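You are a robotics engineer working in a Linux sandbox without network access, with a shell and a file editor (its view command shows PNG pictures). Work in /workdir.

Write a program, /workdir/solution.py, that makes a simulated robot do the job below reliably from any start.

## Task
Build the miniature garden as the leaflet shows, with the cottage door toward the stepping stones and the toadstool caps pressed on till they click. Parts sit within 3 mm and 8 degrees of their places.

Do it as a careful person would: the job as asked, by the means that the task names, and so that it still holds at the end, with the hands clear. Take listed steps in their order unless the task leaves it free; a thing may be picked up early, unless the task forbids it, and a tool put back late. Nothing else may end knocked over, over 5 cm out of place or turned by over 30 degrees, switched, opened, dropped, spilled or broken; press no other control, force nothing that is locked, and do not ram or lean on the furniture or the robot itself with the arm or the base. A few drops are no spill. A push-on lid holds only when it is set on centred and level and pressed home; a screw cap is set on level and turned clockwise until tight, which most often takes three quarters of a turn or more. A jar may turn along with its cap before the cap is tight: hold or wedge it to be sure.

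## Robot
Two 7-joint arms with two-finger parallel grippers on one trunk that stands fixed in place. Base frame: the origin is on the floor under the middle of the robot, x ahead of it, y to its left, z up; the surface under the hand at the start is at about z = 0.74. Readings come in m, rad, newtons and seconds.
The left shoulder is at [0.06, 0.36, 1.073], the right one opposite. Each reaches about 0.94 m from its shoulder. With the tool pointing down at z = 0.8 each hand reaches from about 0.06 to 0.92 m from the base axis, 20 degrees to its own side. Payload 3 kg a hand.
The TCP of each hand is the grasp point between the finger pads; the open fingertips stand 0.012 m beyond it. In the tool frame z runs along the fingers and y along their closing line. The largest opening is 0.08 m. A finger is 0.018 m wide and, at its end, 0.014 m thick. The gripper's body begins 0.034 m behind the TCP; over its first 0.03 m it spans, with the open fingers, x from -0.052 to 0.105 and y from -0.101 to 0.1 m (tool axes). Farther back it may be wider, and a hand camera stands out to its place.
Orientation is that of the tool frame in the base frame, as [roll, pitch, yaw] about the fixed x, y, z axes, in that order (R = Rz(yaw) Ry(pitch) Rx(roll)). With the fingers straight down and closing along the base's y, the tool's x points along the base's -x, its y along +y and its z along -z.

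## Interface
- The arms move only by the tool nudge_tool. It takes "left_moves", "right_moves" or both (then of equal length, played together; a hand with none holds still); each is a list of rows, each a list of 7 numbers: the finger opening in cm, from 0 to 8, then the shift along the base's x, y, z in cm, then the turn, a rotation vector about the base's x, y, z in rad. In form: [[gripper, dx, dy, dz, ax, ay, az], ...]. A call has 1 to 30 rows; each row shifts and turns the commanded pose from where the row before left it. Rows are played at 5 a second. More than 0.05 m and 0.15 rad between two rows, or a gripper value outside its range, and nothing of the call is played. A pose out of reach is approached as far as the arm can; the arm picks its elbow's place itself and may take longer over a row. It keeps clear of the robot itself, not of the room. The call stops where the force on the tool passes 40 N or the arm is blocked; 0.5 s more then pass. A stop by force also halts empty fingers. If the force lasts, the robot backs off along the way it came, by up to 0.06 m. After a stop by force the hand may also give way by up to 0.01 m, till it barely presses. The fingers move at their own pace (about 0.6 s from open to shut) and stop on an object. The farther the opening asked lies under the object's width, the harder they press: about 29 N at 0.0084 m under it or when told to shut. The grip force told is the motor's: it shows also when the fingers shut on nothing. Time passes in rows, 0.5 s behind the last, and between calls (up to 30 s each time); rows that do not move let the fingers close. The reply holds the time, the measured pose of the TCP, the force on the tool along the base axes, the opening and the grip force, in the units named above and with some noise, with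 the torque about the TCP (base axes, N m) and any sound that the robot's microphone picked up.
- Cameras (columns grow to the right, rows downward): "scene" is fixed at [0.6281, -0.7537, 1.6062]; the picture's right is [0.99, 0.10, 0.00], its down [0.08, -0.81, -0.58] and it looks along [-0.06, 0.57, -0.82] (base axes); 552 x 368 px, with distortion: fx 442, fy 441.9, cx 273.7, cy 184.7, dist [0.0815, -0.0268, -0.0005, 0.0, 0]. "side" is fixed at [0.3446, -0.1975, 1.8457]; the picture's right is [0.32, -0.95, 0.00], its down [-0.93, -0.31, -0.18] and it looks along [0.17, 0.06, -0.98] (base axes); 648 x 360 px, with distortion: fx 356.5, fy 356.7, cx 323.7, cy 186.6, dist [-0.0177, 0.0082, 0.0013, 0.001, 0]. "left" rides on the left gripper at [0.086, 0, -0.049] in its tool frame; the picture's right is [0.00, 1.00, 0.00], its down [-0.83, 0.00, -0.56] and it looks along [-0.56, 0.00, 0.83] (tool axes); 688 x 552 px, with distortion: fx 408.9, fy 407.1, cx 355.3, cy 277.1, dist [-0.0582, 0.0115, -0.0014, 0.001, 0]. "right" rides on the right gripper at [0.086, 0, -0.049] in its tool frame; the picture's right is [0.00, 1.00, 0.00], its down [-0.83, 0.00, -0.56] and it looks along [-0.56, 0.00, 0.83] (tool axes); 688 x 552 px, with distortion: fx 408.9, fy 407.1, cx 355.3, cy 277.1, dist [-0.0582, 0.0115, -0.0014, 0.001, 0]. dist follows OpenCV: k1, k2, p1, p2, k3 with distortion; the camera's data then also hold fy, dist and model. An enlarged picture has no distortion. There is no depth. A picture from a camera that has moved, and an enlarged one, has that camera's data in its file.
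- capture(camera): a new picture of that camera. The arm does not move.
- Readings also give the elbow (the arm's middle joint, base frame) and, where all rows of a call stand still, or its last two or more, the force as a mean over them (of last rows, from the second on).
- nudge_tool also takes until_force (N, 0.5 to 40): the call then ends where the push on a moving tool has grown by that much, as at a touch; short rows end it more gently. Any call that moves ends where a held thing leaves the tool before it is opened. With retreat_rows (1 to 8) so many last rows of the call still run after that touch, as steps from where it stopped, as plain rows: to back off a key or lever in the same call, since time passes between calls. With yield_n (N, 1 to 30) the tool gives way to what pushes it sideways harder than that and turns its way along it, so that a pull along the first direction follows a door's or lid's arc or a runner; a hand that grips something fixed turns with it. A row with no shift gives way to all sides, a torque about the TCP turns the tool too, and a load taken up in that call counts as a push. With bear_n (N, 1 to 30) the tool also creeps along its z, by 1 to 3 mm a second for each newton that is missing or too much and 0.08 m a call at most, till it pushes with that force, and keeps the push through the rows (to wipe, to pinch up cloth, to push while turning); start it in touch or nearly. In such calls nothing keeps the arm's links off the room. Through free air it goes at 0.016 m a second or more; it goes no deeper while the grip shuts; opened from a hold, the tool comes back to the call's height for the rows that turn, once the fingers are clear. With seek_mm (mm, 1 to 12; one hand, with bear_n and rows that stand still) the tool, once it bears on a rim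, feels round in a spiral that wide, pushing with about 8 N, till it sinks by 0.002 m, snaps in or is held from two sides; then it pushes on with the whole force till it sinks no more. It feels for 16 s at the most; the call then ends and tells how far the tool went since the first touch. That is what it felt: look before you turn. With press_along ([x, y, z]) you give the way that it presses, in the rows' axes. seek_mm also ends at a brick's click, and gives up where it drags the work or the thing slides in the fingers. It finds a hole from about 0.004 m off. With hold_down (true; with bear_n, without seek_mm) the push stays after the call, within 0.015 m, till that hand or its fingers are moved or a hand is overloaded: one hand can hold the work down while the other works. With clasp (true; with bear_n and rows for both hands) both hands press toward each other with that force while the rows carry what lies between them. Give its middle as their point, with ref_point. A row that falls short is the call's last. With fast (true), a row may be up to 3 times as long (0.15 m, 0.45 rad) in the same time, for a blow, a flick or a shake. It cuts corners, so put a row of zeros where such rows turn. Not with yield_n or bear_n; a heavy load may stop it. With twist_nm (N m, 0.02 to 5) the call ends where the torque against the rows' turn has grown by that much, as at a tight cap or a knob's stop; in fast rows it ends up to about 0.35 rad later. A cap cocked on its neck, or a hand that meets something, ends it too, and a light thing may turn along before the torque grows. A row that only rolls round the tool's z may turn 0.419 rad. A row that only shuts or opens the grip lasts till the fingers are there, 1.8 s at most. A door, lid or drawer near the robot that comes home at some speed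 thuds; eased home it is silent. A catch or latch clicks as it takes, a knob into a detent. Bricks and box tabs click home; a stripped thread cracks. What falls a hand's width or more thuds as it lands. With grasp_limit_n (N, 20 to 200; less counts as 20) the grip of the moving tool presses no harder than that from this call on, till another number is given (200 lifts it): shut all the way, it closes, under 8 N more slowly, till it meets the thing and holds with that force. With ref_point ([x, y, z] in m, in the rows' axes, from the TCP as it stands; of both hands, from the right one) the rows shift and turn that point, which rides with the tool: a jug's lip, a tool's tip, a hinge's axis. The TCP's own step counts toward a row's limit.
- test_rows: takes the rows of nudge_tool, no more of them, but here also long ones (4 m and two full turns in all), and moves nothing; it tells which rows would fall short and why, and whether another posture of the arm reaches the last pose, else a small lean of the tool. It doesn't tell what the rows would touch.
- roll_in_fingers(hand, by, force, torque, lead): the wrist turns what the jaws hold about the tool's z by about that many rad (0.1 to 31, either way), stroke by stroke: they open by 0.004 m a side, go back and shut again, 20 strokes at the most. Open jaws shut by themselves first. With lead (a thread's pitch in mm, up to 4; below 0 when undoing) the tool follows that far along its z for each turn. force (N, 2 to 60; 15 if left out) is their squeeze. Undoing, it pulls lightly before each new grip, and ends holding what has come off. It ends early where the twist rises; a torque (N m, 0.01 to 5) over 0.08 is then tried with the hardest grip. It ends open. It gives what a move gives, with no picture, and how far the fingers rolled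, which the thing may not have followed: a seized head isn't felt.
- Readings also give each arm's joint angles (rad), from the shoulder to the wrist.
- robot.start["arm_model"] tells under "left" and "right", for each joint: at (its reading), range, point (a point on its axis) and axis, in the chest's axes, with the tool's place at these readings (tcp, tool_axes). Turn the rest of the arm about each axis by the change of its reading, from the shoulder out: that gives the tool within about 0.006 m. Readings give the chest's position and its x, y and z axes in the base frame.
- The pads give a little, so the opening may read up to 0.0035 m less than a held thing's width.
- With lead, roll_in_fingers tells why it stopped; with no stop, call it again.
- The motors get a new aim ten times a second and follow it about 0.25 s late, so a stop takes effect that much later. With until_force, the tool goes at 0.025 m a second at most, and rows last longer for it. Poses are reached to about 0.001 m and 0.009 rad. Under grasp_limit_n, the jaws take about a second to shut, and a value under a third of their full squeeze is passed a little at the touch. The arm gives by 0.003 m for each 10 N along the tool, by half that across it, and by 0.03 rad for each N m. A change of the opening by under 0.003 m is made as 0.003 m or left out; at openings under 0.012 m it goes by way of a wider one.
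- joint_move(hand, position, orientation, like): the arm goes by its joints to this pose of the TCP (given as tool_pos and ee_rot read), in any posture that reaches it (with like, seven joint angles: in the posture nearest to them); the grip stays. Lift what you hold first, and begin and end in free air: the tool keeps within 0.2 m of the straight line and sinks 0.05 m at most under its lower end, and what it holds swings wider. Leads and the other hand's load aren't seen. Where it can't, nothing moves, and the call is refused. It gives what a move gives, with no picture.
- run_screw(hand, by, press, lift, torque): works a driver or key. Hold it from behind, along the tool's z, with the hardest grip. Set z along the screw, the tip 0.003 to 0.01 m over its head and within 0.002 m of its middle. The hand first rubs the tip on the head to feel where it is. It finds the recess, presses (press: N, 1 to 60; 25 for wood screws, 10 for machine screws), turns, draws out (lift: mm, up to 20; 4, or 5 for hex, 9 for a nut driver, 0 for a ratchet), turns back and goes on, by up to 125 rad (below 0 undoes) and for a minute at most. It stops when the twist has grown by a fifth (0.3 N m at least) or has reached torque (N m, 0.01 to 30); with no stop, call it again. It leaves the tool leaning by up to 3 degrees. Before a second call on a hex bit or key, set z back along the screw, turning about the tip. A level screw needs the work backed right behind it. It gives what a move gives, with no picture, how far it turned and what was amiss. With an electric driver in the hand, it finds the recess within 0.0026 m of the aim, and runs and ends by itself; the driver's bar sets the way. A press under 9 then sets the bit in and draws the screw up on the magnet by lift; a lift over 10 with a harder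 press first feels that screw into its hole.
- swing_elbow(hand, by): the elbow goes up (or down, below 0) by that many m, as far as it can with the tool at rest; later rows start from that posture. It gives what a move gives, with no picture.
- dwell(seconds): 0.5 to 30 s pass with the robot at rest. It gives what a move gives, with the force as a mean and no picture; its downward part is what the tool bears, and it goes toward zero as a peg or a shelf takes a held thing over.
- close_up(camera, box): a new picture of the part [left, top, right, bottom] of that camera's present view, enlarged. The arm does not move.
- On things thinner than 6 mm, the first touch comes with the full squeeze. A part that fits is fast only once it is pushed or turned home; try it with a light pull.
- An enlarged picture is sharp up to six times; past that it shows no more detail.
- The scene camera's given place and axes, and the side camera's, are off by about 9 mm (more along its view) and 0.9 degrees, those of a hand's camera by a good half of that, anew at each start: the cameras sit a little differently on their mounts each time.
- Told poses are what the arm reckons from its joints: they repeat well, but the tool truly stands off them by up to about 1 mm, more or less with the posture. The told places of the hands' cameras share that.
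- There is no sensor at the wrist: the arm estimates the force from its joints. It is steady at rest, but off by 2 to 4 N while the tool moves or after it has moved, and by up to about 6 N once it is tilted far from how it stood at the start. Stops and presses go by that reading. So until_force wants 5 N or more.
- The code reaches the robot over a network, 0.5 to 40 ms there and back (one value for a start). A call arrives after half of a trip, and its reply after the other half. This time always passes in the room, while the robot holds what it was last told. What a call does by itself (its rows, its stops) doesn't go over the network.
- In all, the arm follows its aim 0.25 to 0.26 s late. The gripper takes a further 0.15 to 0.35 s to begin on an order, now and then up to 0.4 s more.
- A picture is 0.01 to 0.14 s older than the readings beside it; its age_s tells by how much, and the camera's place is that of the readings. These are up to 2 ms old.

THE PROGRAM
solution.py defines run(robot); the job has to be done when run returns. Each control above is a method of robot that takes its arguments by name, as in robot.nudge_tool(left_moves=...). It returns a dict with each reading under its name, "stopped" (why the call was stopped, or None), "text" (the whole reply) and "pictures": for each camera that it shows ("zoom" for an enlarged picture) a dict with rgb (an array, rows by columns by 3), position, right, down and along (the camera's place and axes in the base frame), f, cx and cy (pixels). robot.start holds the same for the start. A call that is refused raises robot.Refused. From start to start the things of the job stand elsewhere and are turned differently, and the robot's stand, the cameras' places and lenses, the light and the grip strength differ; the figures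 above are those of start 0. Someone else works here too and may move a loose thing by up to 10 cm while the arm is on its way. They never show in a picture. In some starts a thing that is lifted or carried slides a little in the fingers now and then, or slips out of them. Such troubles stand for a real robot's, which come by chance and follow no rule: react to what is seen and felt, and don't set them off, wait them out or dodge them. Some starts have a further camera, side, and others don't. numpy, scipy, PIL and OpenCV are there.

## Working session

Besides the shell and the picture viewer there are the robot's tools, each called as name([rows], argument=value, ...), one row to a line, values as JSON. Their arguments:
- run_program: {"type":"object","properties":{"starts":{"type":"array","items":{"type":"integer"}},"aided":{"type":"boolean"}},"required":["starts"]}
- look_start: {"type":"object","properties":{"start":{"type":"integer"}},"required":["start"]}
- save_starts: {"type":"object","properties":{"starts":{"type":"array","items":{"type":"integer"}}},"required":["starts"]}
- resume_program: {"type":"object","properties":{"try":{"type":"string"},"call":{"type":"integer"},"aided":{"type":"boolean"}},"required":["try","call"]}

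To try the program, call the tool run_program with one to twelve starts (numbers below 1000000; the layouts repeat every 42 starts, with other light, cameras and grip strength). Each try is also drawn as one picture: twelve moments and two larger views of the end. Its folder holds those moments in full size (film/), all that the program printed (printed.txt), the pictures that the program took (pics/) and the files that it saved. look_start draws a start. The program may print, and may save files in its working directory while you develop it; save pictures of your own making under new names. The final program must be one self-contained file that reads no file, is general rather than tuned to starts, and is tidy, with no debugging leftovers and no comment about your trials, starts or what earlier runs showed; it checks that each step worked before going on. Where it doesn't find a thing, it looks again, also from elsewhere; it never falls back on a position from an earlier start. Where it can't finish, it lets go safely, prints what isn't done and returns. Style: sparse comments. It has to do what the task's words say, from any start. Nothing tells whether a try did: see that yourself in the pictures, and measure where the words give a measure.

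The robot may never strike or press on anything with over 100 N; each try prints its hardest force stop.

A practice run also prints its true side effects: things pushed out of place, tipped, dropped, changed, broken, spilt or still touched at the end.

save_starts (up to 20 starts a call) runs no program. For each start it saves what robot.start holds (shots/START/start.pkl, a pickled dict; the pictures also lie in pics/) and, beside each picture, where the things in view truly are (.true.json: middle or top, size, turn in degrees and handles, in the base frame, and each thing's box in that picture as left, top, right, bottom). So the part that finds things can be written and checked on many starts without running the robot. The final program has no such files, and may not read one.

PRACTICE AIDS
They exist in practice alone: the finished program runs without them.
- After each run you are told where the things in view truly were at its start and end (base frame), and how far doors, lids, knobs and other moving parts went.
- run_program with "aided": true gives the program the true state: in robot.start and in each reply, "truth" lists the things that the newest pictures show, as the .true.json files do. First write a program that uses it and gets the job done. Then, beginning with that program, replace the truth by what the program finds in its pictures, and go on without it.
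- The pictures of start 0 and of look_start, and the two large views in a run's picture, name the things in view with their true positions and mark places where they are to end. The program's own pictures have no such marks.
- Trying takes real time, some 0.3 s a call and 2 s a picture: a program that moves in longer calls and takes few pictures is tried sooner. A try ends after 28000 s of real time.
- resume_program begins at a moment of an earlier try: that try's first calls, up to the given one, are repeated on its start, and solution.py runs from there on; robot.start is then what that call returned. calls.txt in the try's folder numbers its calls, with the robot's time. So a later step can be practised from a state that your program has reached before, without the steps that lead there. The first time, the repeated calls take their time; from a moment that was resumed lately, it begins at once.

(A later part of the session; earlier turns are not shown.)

```bash
cd /workdir; cat src/h_job.py
```

```text
# ---------------------------------------------------------------- the job

RISE = 42
# Tool places and pitches from which a hand surveys its half of the table.
OUTLOOKS = [((580, 450, 1100), 35), ((720, 430, 1080), 15), ((680, 100, 1100), 15), ((580, 130, 1100), 35)]


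class Job:
    def __init__(self, robot):
        self.arms, self.world = [Arm(robot, "right"), Arm(robot, "left")], World()
        self.inspected, self.searches, self.redone = False, 0, collections.Counter()

    def other(self, arm):
        return self.arms[arm is self.arms[0]]

    # Moving and looking

    def travel(self, arm, goal, grip=None, blind=0, alone=True):
        other = self.other(arm)
        if alone and not other.parked():
            self.travel(other, other.rest, None, blind, False)
        room = self.world.room(blind=blind, extra=[] if other.parked() else [other.cloud()])
        poses = room.route(arm, goal, max(grip or 0, arm.opening))
        if poses is None:
            raise Mishap(f"there is no free way for the {arm.side} arm")
        arm.trail = []
        stopped = arm.play(poses + [goal], grip)
        if stopped:
            raise Mishap(f"the {arm.side} arm was stopped: {stopped}", arm.tool[:3, 3])
        arm.settle()
        arm.raise_elbow()
        arm.trail = [arm.aim]

    def vantage(self, arm, target, distance, yaw, pitch, blind):
        """The tool pose nearest to the wished one from which the camera looks at the target, or None."""
        choices = sorted(itertools.product(range(-120, 121, 20), range(-45, 46, 15), (0, 40, 80, 140)),
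                         key=lambda c: abs(c[0] - yaw) + 1.5 * abs(c[1] - pitch) + c[2])
        bearing, room, tools = arm.bearing(target), self.world.room(blind=blind), []
        for a, b, farther in choices:
            T = pose(rot=hand_rot(bearing + rad(a), rad(b)))
            tools.append(shifted(T, target - carry(T @ LENS, (0, -0.15 * distance, distance + farther))))
        for first in range(0, len(tools), 20):
            free, gap, slack = room.judge(arm.chain, tools[first:first + 20], 80, arm.load())
            for k in np.nonzero((free > 20) & (gap > 20) & (slack > 0.05))[0]:
                if room.route(arm, tools[first + k], 80) is not None:
                    return tools[first + k]
        return None

    def circle(self, arm, target, wishes, blind=0):
        """Brings the camera before the target, once for each wish of distance, yaw from the arm's bearing and pitch."""
        for distance, yaw, pitch in wishes:
            tool = self.vantage(arm, target, distance, yaw, pitch, blind)
            if tool is not None:
                self.travel(arm, tool, None if arm.part else 80, blind)
                yield tool

    def watch(self, arm, target, wishes, blind=0):
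        return (arm.look() for _ in self.circle(arm, target, wishes, blind))

    def nearer_arm(self, place):
        """The arm to look at a place with: the one that is at work, unless the place lies far to the other side."""
        return min(self.arms, key=lambda arm: abs(place[1] - 360 * arm.sign) + 300 * arm.parked())

    def overlook(self, arm, shift=(0, 0, 0), yaw=0):
        views = []
        for place, pitch in OUTLOOKS:
            goal = pose(np.add(place, shift) * (1, arm.sign, 1), hand_rot(-arm.sign * rad(yaw), rad(pitch)))
            self.travel(arm, goal, None if arm.part else 80, 130)
            views.append(arm.look())
        return views

    # Finding things

    def calibrate(self, arm, views):
        """Learns how the arm's camera is mounted and where the base stands."""
        world = self.world
        rough = next((T for T in (find_base(view, world.table) for view in views[::-1]) if T is not None), world.base)
        if rough is None:
            return False
        for x, distance, yaw, pitch in ((0, 300, 50, 0), (70, 200, 0, -15), (-70, 200, 0, 30), (70, 200, -100, 30),
                                        (-70, 200, -100, 0)):
            views += self.watch(arm, carry(rough, (x, 0, LAWN)), [(distance, arm.sign * yaw, pitch)], 75)
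        seen = {view: T for view in views for T in [spot_base(view, world.table, rough)] if T is not None}
        if len(seen) < 3:
            return False
        base, mount, _ = calibrate(list(seen), list(seen.values()), rough, arm.mount)
        for view in views:
            view.T = view.told @ mount
        fits = {view: fit([view], lawn_edges(), base, base[:3, 3], 130, (1.5, 1.5, 1.5, 0.002, 0.002, 0.006)) for view in views}
        seen = {view: T for view, (T, share) in fits.items() if share > 0.5}
        if len(seen) < 5:
            return False
        base, mount, share = calibrate(list(seen), list(seen.values()), base, mount)
        note("calibrated", arm.side, len(seen), base[:3, 3], deg(yaw_of(base)), mount[:3, 3], turn_of(mount) * 1000, share)
        if share < 0.6:
            return False
        offset = np.r_[0, 0, world.table - base[2, 3]]
        if world.base is not None and norm(world.base[:3, 3] - base[:3, 3]) < 5:
            offset = world.base[:3, 3] - base[:3, 3]
        world.base, arm.mount, arm.offset = shifted(base, offset), mount, arm.offset + offset
        arm.rebias(offset)
        arm.tint = Survey(views[0], world.table).tint
        for view in views:
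            view.told = shifted(view.told, offset)
            view.T, view.blockers = view.told @ mount, [(fingers_shape(80, 1.0), view.told @ inv(arm.lens))]
        return True

    def survey(self):
        world, views = self.world, []
        for arm in self.arms:
            for shift, yaw in (((0, 0, 0), 0), ((-40, -60, 20), 30), ((20, 40, 20), -30)):
                own = self.overlook(arm, shift, yaw)
                world.leaflets = find_leaflets([Survey(view, world.table) for view in views + own], world.table)
                if world.leaflets and self.calibrate(arm, own):
                    break
            else:
                raise Mishap("the garden's base or its leaflet was not found")
            views += own[:len(OUTLOOKS) + 1]
        surveys = [Survey(view, world.table) for view in views]
        world.mat = find_mat(surveys, world.table)
        world.wall = Ground.XY[world.mat][:, 0].max() + 20
        world.leaflets = [fit(views, lambda eye: outline(BOARD, eye, 4), T, T[:3, 3], 210, (1.5, 1.5, 0.3, 1e-4, 1e-4, 0.006))[0]
                          for T in find_leaflets(surveys, world.table)]
        surveys = world.study(views)
        world.take_stock(surveys, self.wanted(), False)
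        world.map_clutter(surveys)
        world.surveyed = True
        note("surveyed", world.wall, [(T[:3, 3], deg(yaw_of(T))) for T in world.leaflets], len(world.parts), [len(c) for c in world.clutter], world=world)

    def wanted(self):
        """The kinds of all parts that are not in a hand."""
        kinds = [STEPS[step][0] for step in self.world.due]
        for arm in self.arms:
            if arm.part is not None:
                kinds.remove(arm.part.kind)
        return kinds

    def look_round(self, place, least=1.0):
        """Looks afresh at what stands and lies round a place."""
        world, arm = self.world, self.nearer_arm(place)
        views = list(self.watch(arm, np.r_[place[:2], world.table], ((300, 0, 15), (280, 60, 0), (280, -60, 0)), 70))
        self.follow_base(views)
        world.take_stock(world.study(views), self.wanted(), True, least)

    def follow_base(self, views):
        """Finds the base anew, in case it has been moved; returns whether the views show enough of it."""
        world = self.world
        T = next((T for T in (find_base(view, world.table) for view in views) if T is not None), None)
        return T is not None and world.refit_base(views, (2, 2, 0.2, 1e-4, 1e-4, 0.025), T[:3, 3], T)

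    def search(self, kind):
        """Looks over the whole table, from other places each time, while parts are missing; longer for this kind."""
        world = self.world
        while len(world.parts) < len(self.wanted()):
            if self.searches >= (2 if world.loose(kind) else 6):
                return
            self.searches += 1
            shift, yaw = world.rng.uniform((-40, -40, 0), (20, 40, 20)), world.rng.uniform(10, 30) * (-1) ** self.searches
            views = [view for arm in self.arms for view in self.overlook(arm, shift, yaw)]
            self.follow_base(views)
            world.take_stock(world.study(views), self.wanted(), True)
        self.searches = 0

    def find_door(self, cottage):
        """Settles which way the cottage faces, from views that show two of its walls."""
        world, place = self.world, cottage.middle()
        arm, views = self.nearer_arm(place), []
        askew = deg(wrap(yaw_of(cottage.T) + rad(45) - arm.bearing(place), rad(90)))
        for view in self.watch(arm, place, [(200, askew + a, -15) for a in (0, -90 * np.sign(askew), 90 * np.sign(askew))]):
            views.append(view)
            surveys = world.study(views)
            score, T = examine(surveys, COTTAGE, [np.eye(4)], cottage.T[:3, 3])
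            for facing in (T, T @ pose(yaw=np.pi)) if score > 1.1 else ():
                shows = door_shows(surveys[-1], facing, world.hiding(cottage))
                if shows is not None:
                    cottage.T, cottage.sure = facing if shows else facing @ pose(yaw=np.pi), True
                    return

    # Planning

    def landing(self, arm, room, tool, opening, goals, rise):
        """The cheapest of the goals for a part that has the tool at this pose in its frame, with its cost."""
        tools = np.array([goal @ tool for goal, _ in goals])
        cost = prices(room, arm.chain, tools, opening, rise) + [extra for _, extra in goals]
        cost += 0.1 * abs(arm.chain.split(tools)[2] - arm.chain.split(tools)[0])
        return cost.min(), goals[cost.argmin()][0]

    def seating(self, arm, room, step, tool, opening):
        """The cost and the pose with which a part held so can be put in its seat."""
        kind = STEPS[step][0]
        goals = [(self.world.seat(step) @ pose(yaw=yaw), 0) for yaw in kind.turns()]
        return self.landing(arm, room, tool, opening, goals, kind.entry + 10)

    def staging(self, arm, room, kind, tool, opening, attitude=np.eye(3)):
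        """The cost and the pose with which a part held so can be left on the table, turned as in the garden if that can be."""
        rest, lean = resting(kind, tool, opening, attitude)
        yaw, extra = yaw_of(self.world.base), 4 * lean / kind.tipping
        if lean > 0.55 * kind.tipping:
            yaw, extra = self.world.rng.uniform(0, 7), extra + (20 if lean < 0.9 * kind.tipping else 40)
        goals = [(pose(place, yaw=yaw + a) @ rest, extra + k / 10 + kind.keyed * abs(wrap(a + yaw_of(rest), kind.period or 1)))
                 for k, place in enumerate(self.world.clearings(kind, room)[:12:2]) for a in rad(np.arange(0, 360, 30))]
        return self.landing(arm, room, tool, opening, goals, 25) if goals else (np.inf, None)

    def righting(self, arm, room, kind, grasp, budget):
        """What it costs to bring a part held so into a pose from which it can be put in."""
        cost = self.staging(arm, room, kind, grasp.tool, grasp.release)[0]
        if min(cost, budget) < 12:
            return cost
        return min(cost, 10 + passing(room, arm.chain, self.other(arm).chain, kind, grasp.tool, grasp.release)[0])

    def choose(self, parts, onward):
        """The cheapest grasp of one of the parts, as arm, part and grasp, or None; onward prices what follows it."""
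        best, least = None, np.inf
        for part in parts:
            room = self.world.room(part)
            grasps = grasps_of(room, part)
            for arm in self.arms if grasps else ():
                tools, later = np.array([part.T @ grasp.tool for grasp in grasps]), {}
                cost = prices(room, arm.chain, tools, [g.opening for g in grasps], RISE) + [g.cost for g in grasps]
                cost += 0.1 * abs(arm.chain.split(tools)[2] - arm.chain.split(tools)[0]) + 0.3 * arm.parked() + 2 * arm.misses
                for k in np.argsort(cost):
                    grasp = grasps[k]
                    if cost[k] >= least:
                        break
                    if grasp.family not in later:
                        later[grasp.family] = onward(arm, room, grasp, least - cost[k])
                    total = cost[k] + later[grasp.family]
                    if total < least and room.route(arm, standoff(tools[k], RISE), grasp.opening) is not None:
                        best, least = (arm, part, grasp), total
        note("chosen", least, best and (best[0].side, best[1].T[:3, 3], best[2].family))
        return best

    def choose_pinch(self, part):
        """The cheapest pinch of the part that has a free way in, as arm, part and grasp, or None."""
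        room, best, least = self.world.room(part), None, np.inf
        for arm in self.arms:
            for cost, grasp in pinches_of(room, arm.chain, part, self.world.rng)[:30]:
                tool = part.T @ grasp.tool
                for n, way in enumerate(ways_in(tool)):
                    total = cost + n / 10
                    total += way_price(room, arm.chain, part, grasp, way) if total < least else 0
                    if total < least and room.route(arm, shifted(tool, way[-1]), grasp.opening) is not None:
                        best, least, grasp.way = (arm, part, grasp), total, way
        note("pinch", least, best and (best[0].side, best[2].width, best[2].opening, best[2].cost, np.array(best[2].way[1:]).ravel()))
        return best

    # Handling

    def fetch(self, step):
        """Takes up a part for the step; returns the arm that holds it."""
        world, kind = self.world, STEPS[step][0]
        self.search(kind)
        parts = world.loose(kind)
        if not parts:
            raise Impasse(f"no {kind.name} was found")
        parts = [p for p in parts if norm(p.middle() - world.seat(step)[:3, 3]) < 2 * kind.span + 30] or parts
        if not parts[0].sure and tilt_of(parts[0].T) < LEANING:
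            self.find_door(parts[0])
        plan = self.choose([p for p in parts if p.sure],
                           lambda arm, room, grasp, _: self.seating(arm, room, step, grasp.tool, grasp.release)[0])
        if plan is None:
            for part in parts:
                self.look_closely(part)
            plan = self.choose(parts, lambda arm, room, grasp, budget: self.righting(arm, room, kind, grasp, budget))
        plan = plan or next(filter(None, map(self.choose_pinch, parts)), None)
        if plan is None:
            raise Mishap(f"the {kind.name} cannot be grasped")
        self.pick(*plan)
        return plan[0]

    def confirm(self, part, views):
        world = self.world
        if world.refit(part, views, part.kind.play(part.T, 2.5)) < (0.6 if world.was_refuted(part) < 2 else 0.45):
            world.parts.remove(part)
            world.refuted.append(part)
            raise Mishap(f"the {part.kind.name} is not where it was", part.middle())
< truncated lines 279-296 >
...arm.chain, [tool, shifted(tool, way[0])], grasp.opening))).any():
            raise Mishap(f"the {kind.name} needs another grasp")
        arm.enter(shifted(tool, way[0]), grasp.opening)
        arm.glide(tool, step=4, until_force=8)
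        arm.set_grip(0)
        note("grip", arm.opening, grasp.width, arm.force, arm.tool[:3, 3] - tool[:3, 3])
        world.parts.remove(part)
        if arm.opening < 1.5 if grasp.way else abs(arm.opening + 1 - grasp.width) > 2.5:
            arm.set_grip(grasp.opening)
            raise Mishap(f"the {kind.name} was not gripped well", part.middle())
        arm.part, arm.grasp, arm.held, arm.attitude = part, grasp, inv(arm.tool) @ part.T, part.T[:3, :3]
        arm.held[1, 3] -= carry(arm.held, kind.weight if grasp.way else grasp.tool[:3, 3])[1]
        arm.glide(*arm.trail[::-1], step=6)
        arm.trail = arm.trail[:1]

    def deliver(self, arm, step):
        """Puts the held part in its place; if it cannot get there as it is held, in the other hand or on the table."""
        if arm.grasp.way:
            return self.set_down(arm, arm.attitude)
        if not arm.find_load() or arm.part.kind is not STEPS[step][0]:
            return self.set_down(arm)
        room, hold = self.world.room(leeway=1), (inv(arm.held), arm.grasp.release)
        cost, goal = self.seating(arm, room, step, *hold)
        if arm.part.sure and np.isfinite(cost):
            return self.insert(arm, step, goal)
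        if self.staging(arm, room, arm.part.kind, *hold)[0] > 12:
            cost, goal, grasp = passing(room, arm.chain, self.other(arm).chain, arm.part.kind, *hold)
            if np.isfinite(cost):
                return self.hand_over(arm, goal, grasp)
        return self.set_down(arm)

    def hand_over(self, giver, meeting, grasp):
        taker, part, planned = self.other(giver), giver.part, giver.held
        note("hand over", meeting[:3, 3], grasp.family, (meeting @ inv(planned))[:3, 2], (meeting @ grasp.tool)[:3, 2])
        self.travel(giver, meeting @ inv(planned))
        if giver.find_load() and norm(giver.held[:3, 3] - planned[:3, 3]) > 4:
            raise Mishap(f"the {part.kind.name} has shifted in the hand")
        tool = giver.tool @ giver.held @ grasp.tool
        self.travel(taker, tool @ pose(-UP * 70), grasp.opening, alone=False)
        taker.enter(tool)
        taker.set_grip(0)
        note("taken", taker.opening, grasp.width, taker.force, taker.joints, giver.joints)
        if abs(taker.opening + 1 - grasp.width) > 2.5:
            taker.set_grip(grasp.opening)
            raise Mishap(f"the {part.kind.name} was not taken over")
        giver.set_grip(giver.grasp.release)
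        taker.part, taker.grasp, taker.held, taker.trail = part, grasp, inv(grasp.tool), []
        giver.part, giver.trail = None, []
        giver.glide(giver.aim @ pose(-UP * 70), step=6)

    def lower(self, arm, goal, entry, beyond):
        """Lets the held part down on the goal till it bears; returns how far it stays above it."""
        tool = goal @ inv(arm.held)
        hover = shifted(tool, UP * (entry + 2.5))
        arm.trail = [*arm.trail[:1], shifted(tool, UP * (entry + 10))]
        arm.glide(arm.trail[-1], hover, step=8)
        note("hover1", (arm.tool @ arm.held)[:3, 3] - goal[:3, 3], arm.force)
        arm.aim = shifted(arm.aim, (arm.tool @ arm.held - goal)[:3, 3] * (0.6, 0.6, 0))
        arm.line(hover)
        note("hover", (arm.tool @ arm.held)[:3, 3] - goal[:3, 3], arm.force)
        arm.bear(shifted(tool, -UP * beyond), 10)
        note("down", (arm.tool @ arm.held)[:3, 3] - goal[:3, 3], arm.force, arm.heard)
        return (arm.tool @ arm.held)[2, 3] - goal[2, 3]

    def let_go(self, arm):
        """Opens the fingers and dips them before they rise, since a light part may cling to a pad."""
        arm.line(arm.tool, grip=0)
        arm.set_grip(arm.grasp.release)
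        arm.part, arm.trail = None, [standoff(arm.aim, RISE), shifted(arm.aim, UP * 25)]
        arm.glide(shifted(arm.aim, -UP * 1.7), shifted(arm.aim, UP * 8), step=2)
        arm.glide(*arm.trail[::-1], step=6)
        arm.trail = arm.trail[:1]

    def set_down(self, arm, attitude=np.eye(3)):
        """Leaves the held part on a free place of the table, and looks how it came to stand."""
        kind, room = arm.part.kind, self.world.room()
        cost, goal = self.staging(arm, room, kind, inv(arm.held), arm.grasp.release, attitude)
        if np.isinf(cost):
            raise Mishap(f"there is no place to set the {kind.name} down")
        note("stage", cost, goal[:3, 3], deg(tilt_of(goal)))
        self.travel(arm, standoff(goal @ inv(arm.held), 25))
        self.lower(arm, goal, 24, 3 + min(room.gap([goal @ inv(arm.held)], arm.opening)[0], 20))
        self.let_go(arm)
        self.look_round(carry(goal, kind.shape.middle))

    def sight(self, arm, step, planned):
        """The goal for the held part as it shows from the standoff, turned like the planned one."""
        world, (kind, _, on) = self.world, STEPS[step]
        if on is None:
            seen = world.refit_base([arm.look()], (0.8, 0.8, 0.3, 1e-4, 1e-4, 0.004), planned[:3, 3])
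        else:
            support = world.built(on)
            seen = world.refit(support, [arm.look(support.around(4))], support.kind.play(np.eye(4), 0.7)) > 0.6
        if not seen and not self.inspected:
            raise Mishap(f"the {kind.name}'s seat is not where it was", world.base[:3, 3])
        if not arm.find_load():
            raise Mishap(f"the {kind.name} is not seen in the hand")
        goal = world.seat(step)
        yaw = yaw_of(planned) - yaw_of(goal)
        return goal @ pose(yaw=yaw - wrap(yaw, kind.period) if kind.keyed else yaw)

    def feel_in(self, arm, step, goal):
        """Lowers the held part, also a little to each side, till it bears at its seat's height; returns that seat or None."""
        kind = arm.part.kind
        for aside in ((0, 0), (0, 0), (1.5, 0), (-1.5, 0), (0, 1.5), (0, -1.5)):
            goal = self.sight(arm, step, goal)
            tool = goal @ inv(arm.held)
            moved = norm(standoff(tool, kind.entry + 10)[:3, 3] - arm.aim[:3, 3]) > 25 or norm(turn_of(tool @ inv(arm.aim))) > 0.2
            if moved or np.isinf(prices(self.world.room(leeway=1.5), arm.chain, [tool], arm.grasp.release, kind.entry + 10)[0]):
                raise Mishap(f"the {kind.name} has shifted in the hand")
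            height = self.lower(arm, shifted(goal, (*aside, 0)), kind.entry, 5)
            if -3.2 < height < (3 if kind is CAP else 1.9):
                return goal
            arm.glide(*arm.trail[::-1], step=6)
            if height < 0:
                break
        return None

    def insert(self, arm, step, goal):
        part, kind = arm.part, arm.part.kind
        self.travel(arm, standoff(goal @ inv(arm.held), kind.entry + 10))
        seat = self.feel_in(arm, step, goal)
        if seat is None:
            arm.misses += 1
            self.set_down(arm)
            raise Mishap(f"the {kind.name} does not go in", goal[:3, 3])
        if kind is CAP:
            arm.press(seat @ inv(arm.held), 26)
        part.T, part.step = seat, step
        self.world.parts.append(part)
        self.let_go(arm)
        if kind is CAP and self.clicked():
            part = self.world.join(step)
        self.verify(part, [arm.look(part.around(6))])

    def clicked(self):
        """Whether a click has been heard since this was last asked."""
        heard = self.arms[0].heard + self.arms[1].heard
        self.arms[0].heard = self.arms[1].heard = ""
        return "snap" in heard

    def press_home(self, cap):
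        """Presses on a cap with the shut fingers till it clicks; if it does not, it is to be set on anew."""
        crown = carry(cap.T, UP * CAP.shape.high[2])
        arm, tools = self.nearer_arm(crown), [pose(crown + UP * 12, hand_rot(yaw)) for yaw in rad(np.arange(0, 360, 15))]
        cost = prices(self.world.room(cap), arm.chain, tools, 0, 10) + [0.1 * norm(turn_of(T @ inv(arm.aim))) for T in tools]
        if np.isfinite(cost.min()) and "snap" not in arm.heard:
            tool = tools[cost.argmin()]
            self.travel(arm, standoff(tool, 0), 0)
            arm.glide(shifted(tool, UP * 4))
            arm.bear(shifted(tool, -UP * 4), 10)
            arm.press(tool, 30)
            arm.glide(arm.trail[0], step=6)
        if not self.clicked():
            cap.step = None
            raise Mishap("the toadstool cap did not click", crown)
        self.world.join(cap.step)

    # Checking

    def close_views(self, parts, place, wishes):
        """For each of the built parts, enlarged views from several sides; also returns whether the base showed."""
        world, arm = self.world, self.nearer_arm(place)
        sides = [[arm.look(), *(arm.look(part.around(10)) for part in parts)] for _ in self.circle(arm, place, wishes)]
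        wide = [side[0] for side in sides]
        seen = self.follow_base(wide) or world.refit_base(wide, (1, 1, 0.3, 1e-4, 1e-4, 0.005), place)
        for side in sides:
            world.align(side, place)
        return [[side[k + 1] for side in sides] for k in range(len(parts))], seen

    def verify(self, part, views):
        """Counts a built part as loose again if these views and closer ones show it askew, or if it is not there."""
        world, put, spin = self.world, part.T, 1 if part.kind.period else 0.001
        if world.refit(part, views, (0.8, 0.8, 0.5, 0.015, 0.015, 0.03 * spin)) > 0.7 and world.in_place(part):
            return
        part.T = put
        (views,), _ = self.close_views([part], part.middle(), ((170, 50, 0), (170, -50, 0)))
        put, fits = part.T, []
        for lean in [(0, 0, 0), *ring(0.2, 0, 6), *ring(0.38, 0, 12)]:
            for spread in ((1.5, 1.5, 3, 0.02, 0.02, 0.03 * spin), (1, 1, 1, 0.07, 0.07, 0.15 * spin)):
                part.T = twisted(put, np.r_[0, 0, 0, lean], put[:3, 3] + UP * 4)
                fits.append((world.refit(part, views, spread) - 0.05 * any(lean), part.T))
            if max(share for share, _ in fits) > 0.72:
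                break
        share, part.T = max(fits, key=lambda result: result[0])
        if share <= 0.62:
            part.T = put
            self.look_for(part, world.hue_share(part, views, put) > 0.4)
        elif not world.in_place(part):
            print(f"The {part.kind.name} does not sit well.")
            self.redone[part.step] += 1
            if self.redone[part.step] <= 3:
                part.step = None

    def look_for(self, part, likely):
        """Looks round for a built part that did not show clearly; if it is likely there and turns up nowhere else, it stays."""
        world, loose = self.world, self.world.loose(part.kind)
        world.parts.remove(part)
        self.look_round(part.middle(), 1.25 if likely else 1.0)
        found = next((p for p in world.loose(part.kind) if p not in loose), None)
        if found is not None:
            world.parts.remove(found)
            part.T = found.T
        if found is not None or likely:
            world.parts.append(part)
        if part not in world.parts or not world.in_place(part):
            print(f"The {part.kind.name} has left its place.")
            part.step, part.sure = None, part.kind is not COTTAGE

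    def inspect(self):
        """Looks the garden over from three sides and checks each part that carries no other."""
        parts, middle = self.world.topmost(), carry(self.world.base, UP * 40)
        views, self.inspected = self.close_views(parts, middle, ((250, 0, 0), (250, 90, 0), (250, -90, 0)))
        for part, own in zip(parts, views):
            self.verify(part, own)

    # The whole job

    def withdraw(self):
        """Brings the hands into free air; returns the place where one has lost its part, or None."""
        lost = None
        for arm in self.arms:
            if arm.part is not None:
                arm.set_grip(0)
                if arm.opening < 1.5:
                    arm.part, lost = None, arm.tool[:3, 3]
            if arm.trail and norm(arm.aim[:3, 3] - arm.trail[0][:3, 3]) > 10:
                arm.line(*arm.trail[::-1], step=6)
            arm.trail = arm.trail[:1]
        return lost

    def recover(self, mishap):
        """Gets clear and looks afresh where something went wrong."""
        lost = self.withdraw()
        where = mishap.where if lost is None else lost
        if where is not None and self.world.surveyed:
            self.look_round(where)
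            if self.world.over_base(where, 0 if lost is None else 120):
                self.inspect()

    def assemble(self):
        """Works on the first open step until an inspection finds none."""
        world, attempts, mishap = self.world, collections.Counter(), None
        while max(attempts.values(), default=0) < 16:
            try:
                attempts[tuple(world.undone())] += 1
                if mishap is not None:
                    mishap, last = None, mishap
                    self.recover(last)
                if not world.surveyed:
                    self.survey()
                if not world.undone():
                    self.inspect()
                if not world.undone():
                    return
                step = world.undone()[0]
                note("STEP", step, STEPS[step][0].name)
                if world.built(step):
                    self.press_home(world.built(step))
                else:
                    self.deliver(next((arm for arm in self.arms if arm.part), None) or self.fetch(step), step)
                self.inspected = False
            except Mishap as error:
                print(f"Trying again: {error}.")
                note("MISHAP", error)
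                mishap = error
        raise Impasse("too many attempts have failed")

    def leave(self):
        """Sets down whatever is still held, and takes the hands away."""
        self.withdraw()
        for arm in self.arms:
            with contextlib.suppress(Mishap):
                if arm.part is not None:
                    self.set_down(arm)
            if arm.part is not None:
                arm.line(shifted(arm.aim, UP * (self.world.table - arm.aim[2, 3])), step=5, until_force=8)
                with contextlib.suppress(Mishap):
                    self.let_go(arm)
        for arm in self.arms:
            with contextlib.suppress(Mishap):
                self.travel(arm, arm.rest, None, 0 if self.world.parts else 130, False)

    def build(self):
        try:
            self.assemble()
        except Impasse as error:
            print(f"Stopped: {error}.")
        self.leave()
        world = self.world
        names = [STEPS[s][0].name for s in world.due if s in world.undone() or not world.in_place(world.built(s))]
        print("Not done: " + ", ".join(names) if names else "The garden is built.")


def run(robot):
    Job(robot).build()
```

```bash
cd /workdir; sed -n 272,300p src/h_job.py; cat src/d_arm.py
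```

```text
    def confirm(self, part, views):
        world = self.world
        if world.refit(part, views, part.kind.play(part.T, 2.5)) < (0.6 if world.was_refuted(part) < 2 else 0.45):
            world.parts.remove(part)
            world.refuted.append(part)
            raise Mishap(f"the {part.kind.name} is not where it was", part.middle())

    def look_closely(self, part):
        arm = min(self.arms, key=lambda arm: norm(part.middle() - arm.chain.shoulder))
        self.confirm(part, [arm.look(part.around(15)) for _ in self.circle(arm, part.middle(), ((170, 0, 0), (170, 60, 0)))])

    def pick(self, arm, part, grasp):
        world, kind, tool = self.world, part.kind, part.T @ grasp.tool
        up = part.T[:3, 2] if tilt_of(part.T) < LEANING else UP
        way = grasp.way or [up * 28, standoff(tool, RISE)[:3, 3] - tool[:3, 3]]
        self.travel(arm, shifted(tool, way[-1]), grasp.opening if grasp.way else max(grasp.opening, 40))
        if grasp.way:
            arm.enter(shifted(tool, way[1]))
        planned = part.T
        self.confirm(part, [arm.look(part.around(10))])
        tool = shifted(tool, carry(part.T @ inv(planned), tool[:3, 3]) - tool[:3, 3]) if grasp.way else part.T @ grasp.tool
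        room = world.room(part, leeway=1)
        tool = shifted(tool, UP * max(0, 1.5 - room.gap([tool], grasp.opening)[0]))
        if np.isinf(tightness(*room.judge(arm.chain, [tool, shifted(tool, way[0])], grasp.opening))).any():
            raise Mishap(f"the {kind.name} needs another grasp")
        arm.enter(shifted(tool, way[0]), grasp.opening)
        arm.glide(tool, step=4, until_force=8)
        arm.set_grip(0)


# ---------------------------------------------------------------- arms

DOWN = np.diag([-1.0, 1.0, -1.0])
LENS = pose((86, 0, -49), np.array([[0, 1, 0], [-0.8273, 0, -0.5618], [-0.5618, 0, 0.8273]]).T)
LENS[:3, :3] = Rotation.from_matrix(LENS[:3, :3]).as_matrix()
PAD_AHEAD = 3.6
PAD = np.array(list(itertools.product(np.linspace(-7.5, 7.5, 6), [0], PAD_AHEAD + np.linspace(-7.5, 7.5, 6))))
# Boxes in the right tool's frame (x, y, z ranges); a finger's y counts outward from its pad's face.
FINGER = np.array([[pm(9), (0, 14), (-5, 12)], [pm(10), (8, 21), (-14, -5)], [pm(10.5), (13, 26.5), (-34, -14)]])
BODY = np.array([[pm(21), pm(103), (-60, -34)], [pm(27), pm(105), (-128, -60)], [(-53, -20), pm(18), (-81, -43)],
                 [(78, 112), pm(14), (-81, -46)], [(20, 85), pm(7), (-98, -66)],
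                 [pm(46), pm(33), (-260, -90)], [pm(33), pm(46), (-260, -90)], [pm(30), (-92, 0), (-158, -110)]])


def hand_rot(yaw, pitch=0.0, roll=0.0):
    """Fingers down, turned by yaw; pitch swings them about their closing line, toward the camera's side if above 0."""
    return turn(UP * yaw) @ turn((roll, 0, 0)) @ turn((0, pitch, 0)) @ DOWN


def corners(boxes):
    return np.array([p for b in boxes for p in itertools.product(*b)], float)


def box_distance(points, boxes):
    best = np.full(points[0].shape, np.inf, np.float32)
    for b in np.asarray(boxes, np.float32):
        squared = sum(np.maximum(abs(p - (lo + hi) / 2) - (hi - lo) / 2, 0) ** 2 for p, (lo, hi) in zip(points, b))
        np.minimum(best, squared, out=best)
    return np.sqrt(best)


def hand_distance(points, opening, boxes):
    """The least distance of points in the tool's frame from the fingers and the boxes."""
    x, y, z = points.T.astype(np.float32)
    return min(box_distance((x, y, z), boxes).min(), box_distance((x, abs(y) - np.float32(opening / 2), z), FINGER).min())


def hand_cloud(opening, boxes):
    """Points spread over the fingers and the boxes."""
    finger = FINGER + [[0], [opening / 2], [0]]
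    pieces = [(b, 3.0) for b in (*finger, *finger * [[1], [-1], [1]])] + [(b, 8.0) for b in boxes]
    return np.vstack([skin(Shape([box(*b, "")]), spacing) for b, spacing in pieces])


def fingertips(tools, opening):
    """The corners of both fingertips, for each tool pose."""
    tools = np.array(tools)
    tips = corners([[pm(8), (0, 14), (-5, 12)]]) + np.multiply.outer(np.broadcast_to(opening, len(tools)), [[0, 0.5, 0]])
    return np.hstack([tips, tips * (1, -1, 1)]) @ tools[:, :3, :3].transpose(0, 2, 1) + tools[:, None, :3, 3]


def fingers_shape(opening, swell=0.0):
    half, solids = opening / 2, []
    for s in (-1, 1):
        solids += [box(pm(9 + swell), (s * (half - swell), s * (half + 14.5 + swell)), (-5.5 - swell, 12.3 + swell), "black"),
                   prism([(s * (half + y), z) for y, z in ((7 - swell, -4), (15 + swell, -4), (19 - swell, -23),
                                                           (27 + swell, -23))], pm(10.5 + swell), 0, "white"),
                   box(pm(10.5 + swell), (s * (half + 13 - swell), s * (half + 27 + swell)), (-36, -22), "white")]
    return Shape(solids)


class Chain:
    """The kinematics of one arm, for many poses at once."""

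    def __init__(self, model, chest):
        self.rest, self.limits = np.array(model["at"]), np.array(model["range"])
        self.points = carry(chest, np.array(model["point"]) * 1000)
        self.axes = unit(np.array(model["axis"])) @ chest[:3, :3].T
        axes = Rotation.from_matrix(np.array(model["tool_axes"]).T).as_matrix()
        self.tool = chest @ pose(np.array(model["tcp"]) * 1000, axes)
        self.shoulder, self.sense = self.points[0], np.sign(self.axes[0, 2])
        self.body = np.sort(BODY * [[1], [self.sense], [1]])

    def forward(self, q):
        R, t = np.tile(np.eye(3), (len(q), 1, 1)), np.zeros((len(q), 3))
        points, axes = [], []
        for point, axis, angle in zip(self.points, self.axes, (q - self.rest).T):
            points.append(R @ point + t)
            axes.append(R @ axis)
            R = R @ turn(np.outer(angle, axis))
            t = points[-1] - R @ point
        return R @ self.tool[:3, :3], R @ self.tool[:3, 3] + t, np.stack(points, 1), np.stack(axes, 1)

    def split(self, tools):
        """Bearing from the shoulder, lean of the tool, and its turn as the last joint would have to make it."""
        wrist = tools[:, :3, 3] - 210 * tools[:, :3, 2] - self.shoulder
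        bearing = np.arctan2(wrist[:, 1], wrist[:, 0])
        z = tools[:, :3, 2]
        lean = unit(np.cross(-UP, z)) * np.arccos(np.clip(-z[:, 2:], -1, 1))
        x = np.einsum("nji,nj->ni", turn(lean), tools[:, :3, 0])
        middle = bearing - self.sense * self.limits[6].mean()
        return bearing, lean, middle + wrap(np.arctan2(-x[:, 1], -x[:, 0]) - middle)

    def solve(self, tools):
        """Joint angles with the elbow up, and how far they stay from the limits and from a straight elbow or wrist."""
        bearing, _, yaw = self.split(tools)
        q = np.tile([0, 0.4, 0, 1.8, 0, 0.9, 0], (len(tools), 1))
        q[:, 0], q[:, 6] = self.sense * bearing, self.sense * (bearing - yaw)
        ease = np.array([1, 1, 0.15, 1, 1, 1, 1])
        for _ in range(25):
            R, p, points, axes = self.forward(q)
            miss = np.c_[(tools[:, :3, 3] - p) / 300, Rotation.from_matrix(tools[:, :3, :3] @ R.transpose(0, 2, 1)).as_rotvec()]
            J = np.concatenate([np.cross(axes, p[:, None] - points) / 300, axes], 2) * ease[:, None]
            step = ease * (J @ np.linalg.solve(J.transpose(0, 2, 1) @ J + 1e-3 * np.eye(6), miss[..., None]))[..., 0]
            q += step / np.maximum(1, abs(step).max(1, keepdims=True) / 0.4)
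            q[:, 3] = np.maximum(q[:, 3], 0.5)
        slack = np.minimum(q - self.limits[:, 0], self.limits[:, 1] - q).min(1) - 0.08
        slack = np.min([slack, q[:, 3] - 0.58, 2 * (q[:, 5] * np.cos(q[:, 4]) - 0.12)], axis=0)
        return q, np.where(norm(miss, axis=1) < 0.004, slack, -1)

    def balls(self, q):
        """Centres of the balls, 55 mm in radius, that cover the wrist and the forearm."""
        _, _, points, axes = self.forward(q)
        wrist, elbow, side = points[:, 5], points[:, 3], axes[:, 5]
        along = [wrist + (elbow - wrist) * k for k in (0, 0.2, 0.4)]
        return np.stack([*(p + s * side for p in along for s in (0, 65 * self.sense)), elbow, (wrist + elbow) / 2], 1)

    def between(self, a, b, spacing, angle):
        """Poses from a (left out) to b, turning the way round that the last joint allows."""
        _, lean, yaw = self.split(np.array([a, b]))
        swing = abs(yaw[1] - yaw[0]) + norm(lean[1] - lean[0])
        n = int(max(norm(b[:3, 3] - a[:3, 3]) / spacing, swing / angle)) + 1
        return [pose(a[:3, 3] + k * (b[:3, 3] - a[:3, 3]),
                     turn(lean[0] + k * (lean[1] - lean[0])) @ hand_rot(yaw[0] + k * (yaw[1] - yaw[0])))
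                for k in np.arange(1, n + 1) / n]


class Mishap(Exception):
    """Something is not as planned; the step is begun again. where: a place that needs a fresh look."""

    def __init__(self, what, where=None):
        super().__init__(what)
        self.where = where


class Impasse(Exception):
    """The job cannot be finished."""


class Arm:
    """One arm with its hand and camera.

    aim is the commanded pose, tool the measured one, trail the way by which it came from free air; held is the pose
    of the part in the tool's frame, lens that of the camera as it is told, and mount takes it to the true one;
    offset takes what the arm tells into the frame that both arms share; tint is the mat's colour in this camera.
    """

    def __init__(self, robot, side):
        start = robot.start
        chest = pose(np.array(start["chest position"]) * 1000, np.array(start["chest axes"]).T)
        self.robot, self.side, self.sign = robot, side, 1 if side == "left" else -1
        self.chain = Chain(start["arm_model"][side], chest)
        self.rest = pose((600, 560 * self.sign, 1100), hand_rot(0))
        self.lens, self.mount, self.offset, self.bias, self.gaps = LENS, np.eye(4), np.zeros(3), np.zeros(3), []
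        self.part, self.grasp, self.held, self.attitude = None, None, None, None
        self.grip, self.heard, self.misses, self.tint = 80.0, "", 0, np.zeros(3)
        self.read(start)
        self.aim, self.trail = self.tool, []

    def read(self, reply):
        rot = Rotation.from_euler("xyz", reply[self.side + "_ee_rot"]).as_matrix()
        self.tool = pose(np.array(reply[self.side + "_tool_pos"]) * 1000 + self.bias, rot)
        self.opening = reply[self.side + "_opening"] * 1000
        self.force = np.array(reply[self.side + "_ft_force"])
        self.joints = np.array(reply[self.side + "_joint angles"])
        self.elbow = np.array(reply[self.side + "_elbow"]) * 1000
        self.heard += str(reply.get("heard", ""))

    def bearing(self, place):
        return np.arctan2(*(place - self.chain.shoulder)[1::-1])

    def rebias(self, by):
        self.bias, self.tool, self.aim = self.bias + by, shifted(self.tool, by), shifted(self.aim, by)

    def reconcile(self, camera):
        """Splits the gaps between the told places of camera and tool into a bias of the readings and a shift of the lens."""
        gap = camera[:3, 3] - (self.tool @ LENS)[:3, 3] + self.bias - self.offset
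        self.gaps.append(np.c_[np.eye(3), camera[:3, :3], gap])
        rows = np.vstack([*self.gaps, 0.1 * np.eye(6, 7)])
        self.rebias(np.linalg.lstsq(rows[:, :6], rows[:, 6], rcond=None)[0][:3] + self.offset - self.bias)
        self.lens = inv(self.tool) @ camera

    def play(self, poses, grip=None, **options):
        """Moves through the poses, one row each; returns why it was stopped, or None."""
        self.grip = self.grip if grip is None else grip
        for first in range(0, len(poses), 30):
            way = [self.aim, *poses[first:first + 30]]
            rows = [[self.grip / 10, *(b[:3, 3] - a[:3, 3]) / 10, *turn_of(b @ inv(a))] for a, b in zip(way, way[1:])]
            reply = self.robot.nudge_tool(**{self.side + "_moves": np.array(rows).tolist()}, **options)
            self.read(reply)
            self.aim = way[-1]
            if reply["stopped"] or norm(self.aim[:3, 3] - self.tool[:3, 3]) > 14 + norm(self.force) / 2:
                note("stopped", reply["stopped"], self.force, self.opening)
                self.aim = self.tool
                return reply["stopped"] or "fell short"
        return None

    def settle(self):
        """Takes part of what is left between aim and tool in free air as drift of the aim."""
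        gap = np.r_[self.tool[:3, 3] - self.aim[:3, 3], turn_of(self.tool @ inv(self.aim))]
        self.aim = twisted(self.aim, gap * (0.3 if norm(gap[:3]) < 2 else 1), self.aim[:3, 3])

    def raise_elbow(self):
        """Brings the arm back toward the posture for which its way is planned."""
        q, _ = self.chain.solve(self.tool[None])
        if norm(self.chain.forward(q)[2][0, 3] - self.elbow) > 70:
            note("swing", self.joints, q[0])
            self.read(self.robot.swing_elbow(hand=self.side, by=0.2))
            self.aim = self.tool
            self.play([self.aim] * 2)

    def line(self, *goals, step=12, grip=None, **options):
        poses, last = [], self.aim
        for goal in goals:
            poses += [last] * bool(poses) + self.chain.between(last, goal, step, 0.06)
            last = goal
        return self.play(poses + [last] * (not options), grip, **options)

    def glide(self, *goals, **options):
        stopped = self.line(*goals, **options)
        if stopped:
            raise Mishap(f"the {self.side} arm was stopped: {stopped}", self.tool[:3, 3])
        self.settle()

    def enter(self, goal, grip=None):
        """Goes on into a narrow place."""
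        self.glide(goal, step=12 if grip else 5, grip=grip, **({} if grip else {"until_force": 10}))
        self.trail.append(goal)

    def bear(self, goal, force, step=2):
        """Goes toward the goal till the hand pushes with the force."""
        stopped = self.line(goal, step=step, until_force=force)
        if self.part is not None and (self.opening < 1.5 or "left the tool" in str(stopped)):
            raise Mishap(f"the {self.part.kind.name} left the hand")

    def press(self, tool, force):
        """Pushes straight down at a tool pose, harder and harder, till something snaps or the force is reached."""
        for _ in range(7):
            if "snap" in self.heard or self.force[2] > force:
                break
            drift = (self.tool[:3, 3] - tool[:3, 3]) * (1, 1, 0)
            self.bear(shifted(self.aim, -0.6 * drift - UP * np.clip((force - self.force[2]) / 3, 2, 5)), 20, 1.5)
            note("press", self.tool[:3, 3] - tool[:3, 3], self.force, self.heard)

    def set_grip(self, grip):
        return self.play([self.aim] * 5, grip)

    def load(self):
        """The box in the tool's frame that the held part fills."""
        if self.part is None:
            return None
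        points = carry(self.held, self.part.kind.cloud)
        return np.c_[points.min(0), points.max(0)]

    def cloud(self):
        """Points spread over the hand, its load and the forearm."""
        boxes = self.chain.body if self.part is None else [*self.chain.body, self.load()]
        sphere = np.vstack([ring(55 * np.cos(a), 55 * np.sin(a), 16) for a in np.linspace(-1.4, 1.4, 8)])
        balls = self.chain.balls(self.joints[None])[0]
        return np.vstack([carry(self.tool, hand_cloud(self.opening, boxes)), *(balls[:, None] + sphere)])

    def parked(self):
        return norm(self.aim - self.rest) < 20

    def look(self, points=None):
        """A picture from the hand's camera, enlarged round the points if there are any."""
        if points is None:
            picture = self.robot.capture(camera=self.side)["pictures"][self.side]
        else:
            whole = View(self.robot.start["pictures"][self.side])
            whole.T = self.tool @ self.lens @ self.mount
            pixels = np.clip(whole.project(points), 0, whole.size)
            half = whole.size / 2 * np.clip((np.ptp(pixels, axis=0) / whole.size).max() * 1.1, 0.17, 1)
            middle = np.clip((pixels.min(0) + pixels.max(0)) / 2, half, whole.size - half)
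            frame = np.r_[middle - half, middle + half].astype(int).tolist()
            picture = self.robot.close_up(camera=self.side, box=frame)["pictures"]["zoom"]
        view = View(picture, self.mount, self.offset)
        self.reconcile(view.told)
        view.tool, view.tint = self.tool, self.tint
        view.blockers = [(fingers_shape(max(self.opening, 0), 1.0 if self.mount[:3, 3].any() else 5.0), view.tool)]
        if self.part is not None:
            view.blockers.append((self.part.kind.shape, view.tool @ self.held))
        return view

    def find_load(self):
        """Sees how the part sits between the fingers, where it may have slid and swung; returns whether it was found."""
        kind, now = self.part.kind, self.tool @ self.held
        around = carry(now, corners([kind.bounds(4)]))
        view, unmoved = self.look(around), [(0, 0, aside) for aside in (0, -1.2, 1.2)]
        share, held = self.fit_load(view, unmoved, 1)
        if share < 0.86:
            view = self.look(np.vstack([carry(now, corners([kind.bounds(12)])), around - UP * 28]))
            guesses = itertools.product((0, 8, 16, 24), (0, -0.25, 0.25, -0.5, 0.5, -0.8, 0.8), [0])
            near, far = self.fit_load(view, unmoved, 1), self.fit_load(view, guesses, 2)
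            share, held = far if far[0] > max(near[0] + 0.03, 0.72) else near
        T = view.tool @ held
        note("held", held[:3, 3] - self.held[:3, 3], deg(turn_of(held @ inv(self.held))), "tilt", deg(tilt_of(T)), share, views=[view], part=(kind, T))
        if share > 0.65:
            self.held = held
        return share > 0.65

    def fit_load(self, view, guesses, slack):
        """The best fit, as share and pose in the tool's frame, from guesses of the part's slide, swing and shift aside."""
        kind, pads, results = self.part.kind, carry(view.tool, (0, 0, PAD_AHEAD)), []
        spread = np.array([1.5 * slack, 0.5, slack, 0.01, 0.04 * slack, 0.015])
        del view.blockers[1:]
        for slide, swing, aside in guesses:
            T = twisted(shifted(view.tool @ self.held, -UP * slide), np.kron((aside, swing), view.tool[:3, 1]), pads)
            T, share = fit([view], kind.edges, T, pads, kind.shape.radius, spread, view.tool[:3, :3])
            results.append((share, inv(view.tool) @ T))
            if share > 0.92:
                break
        return max(results, key=lambda result: result[0])
```

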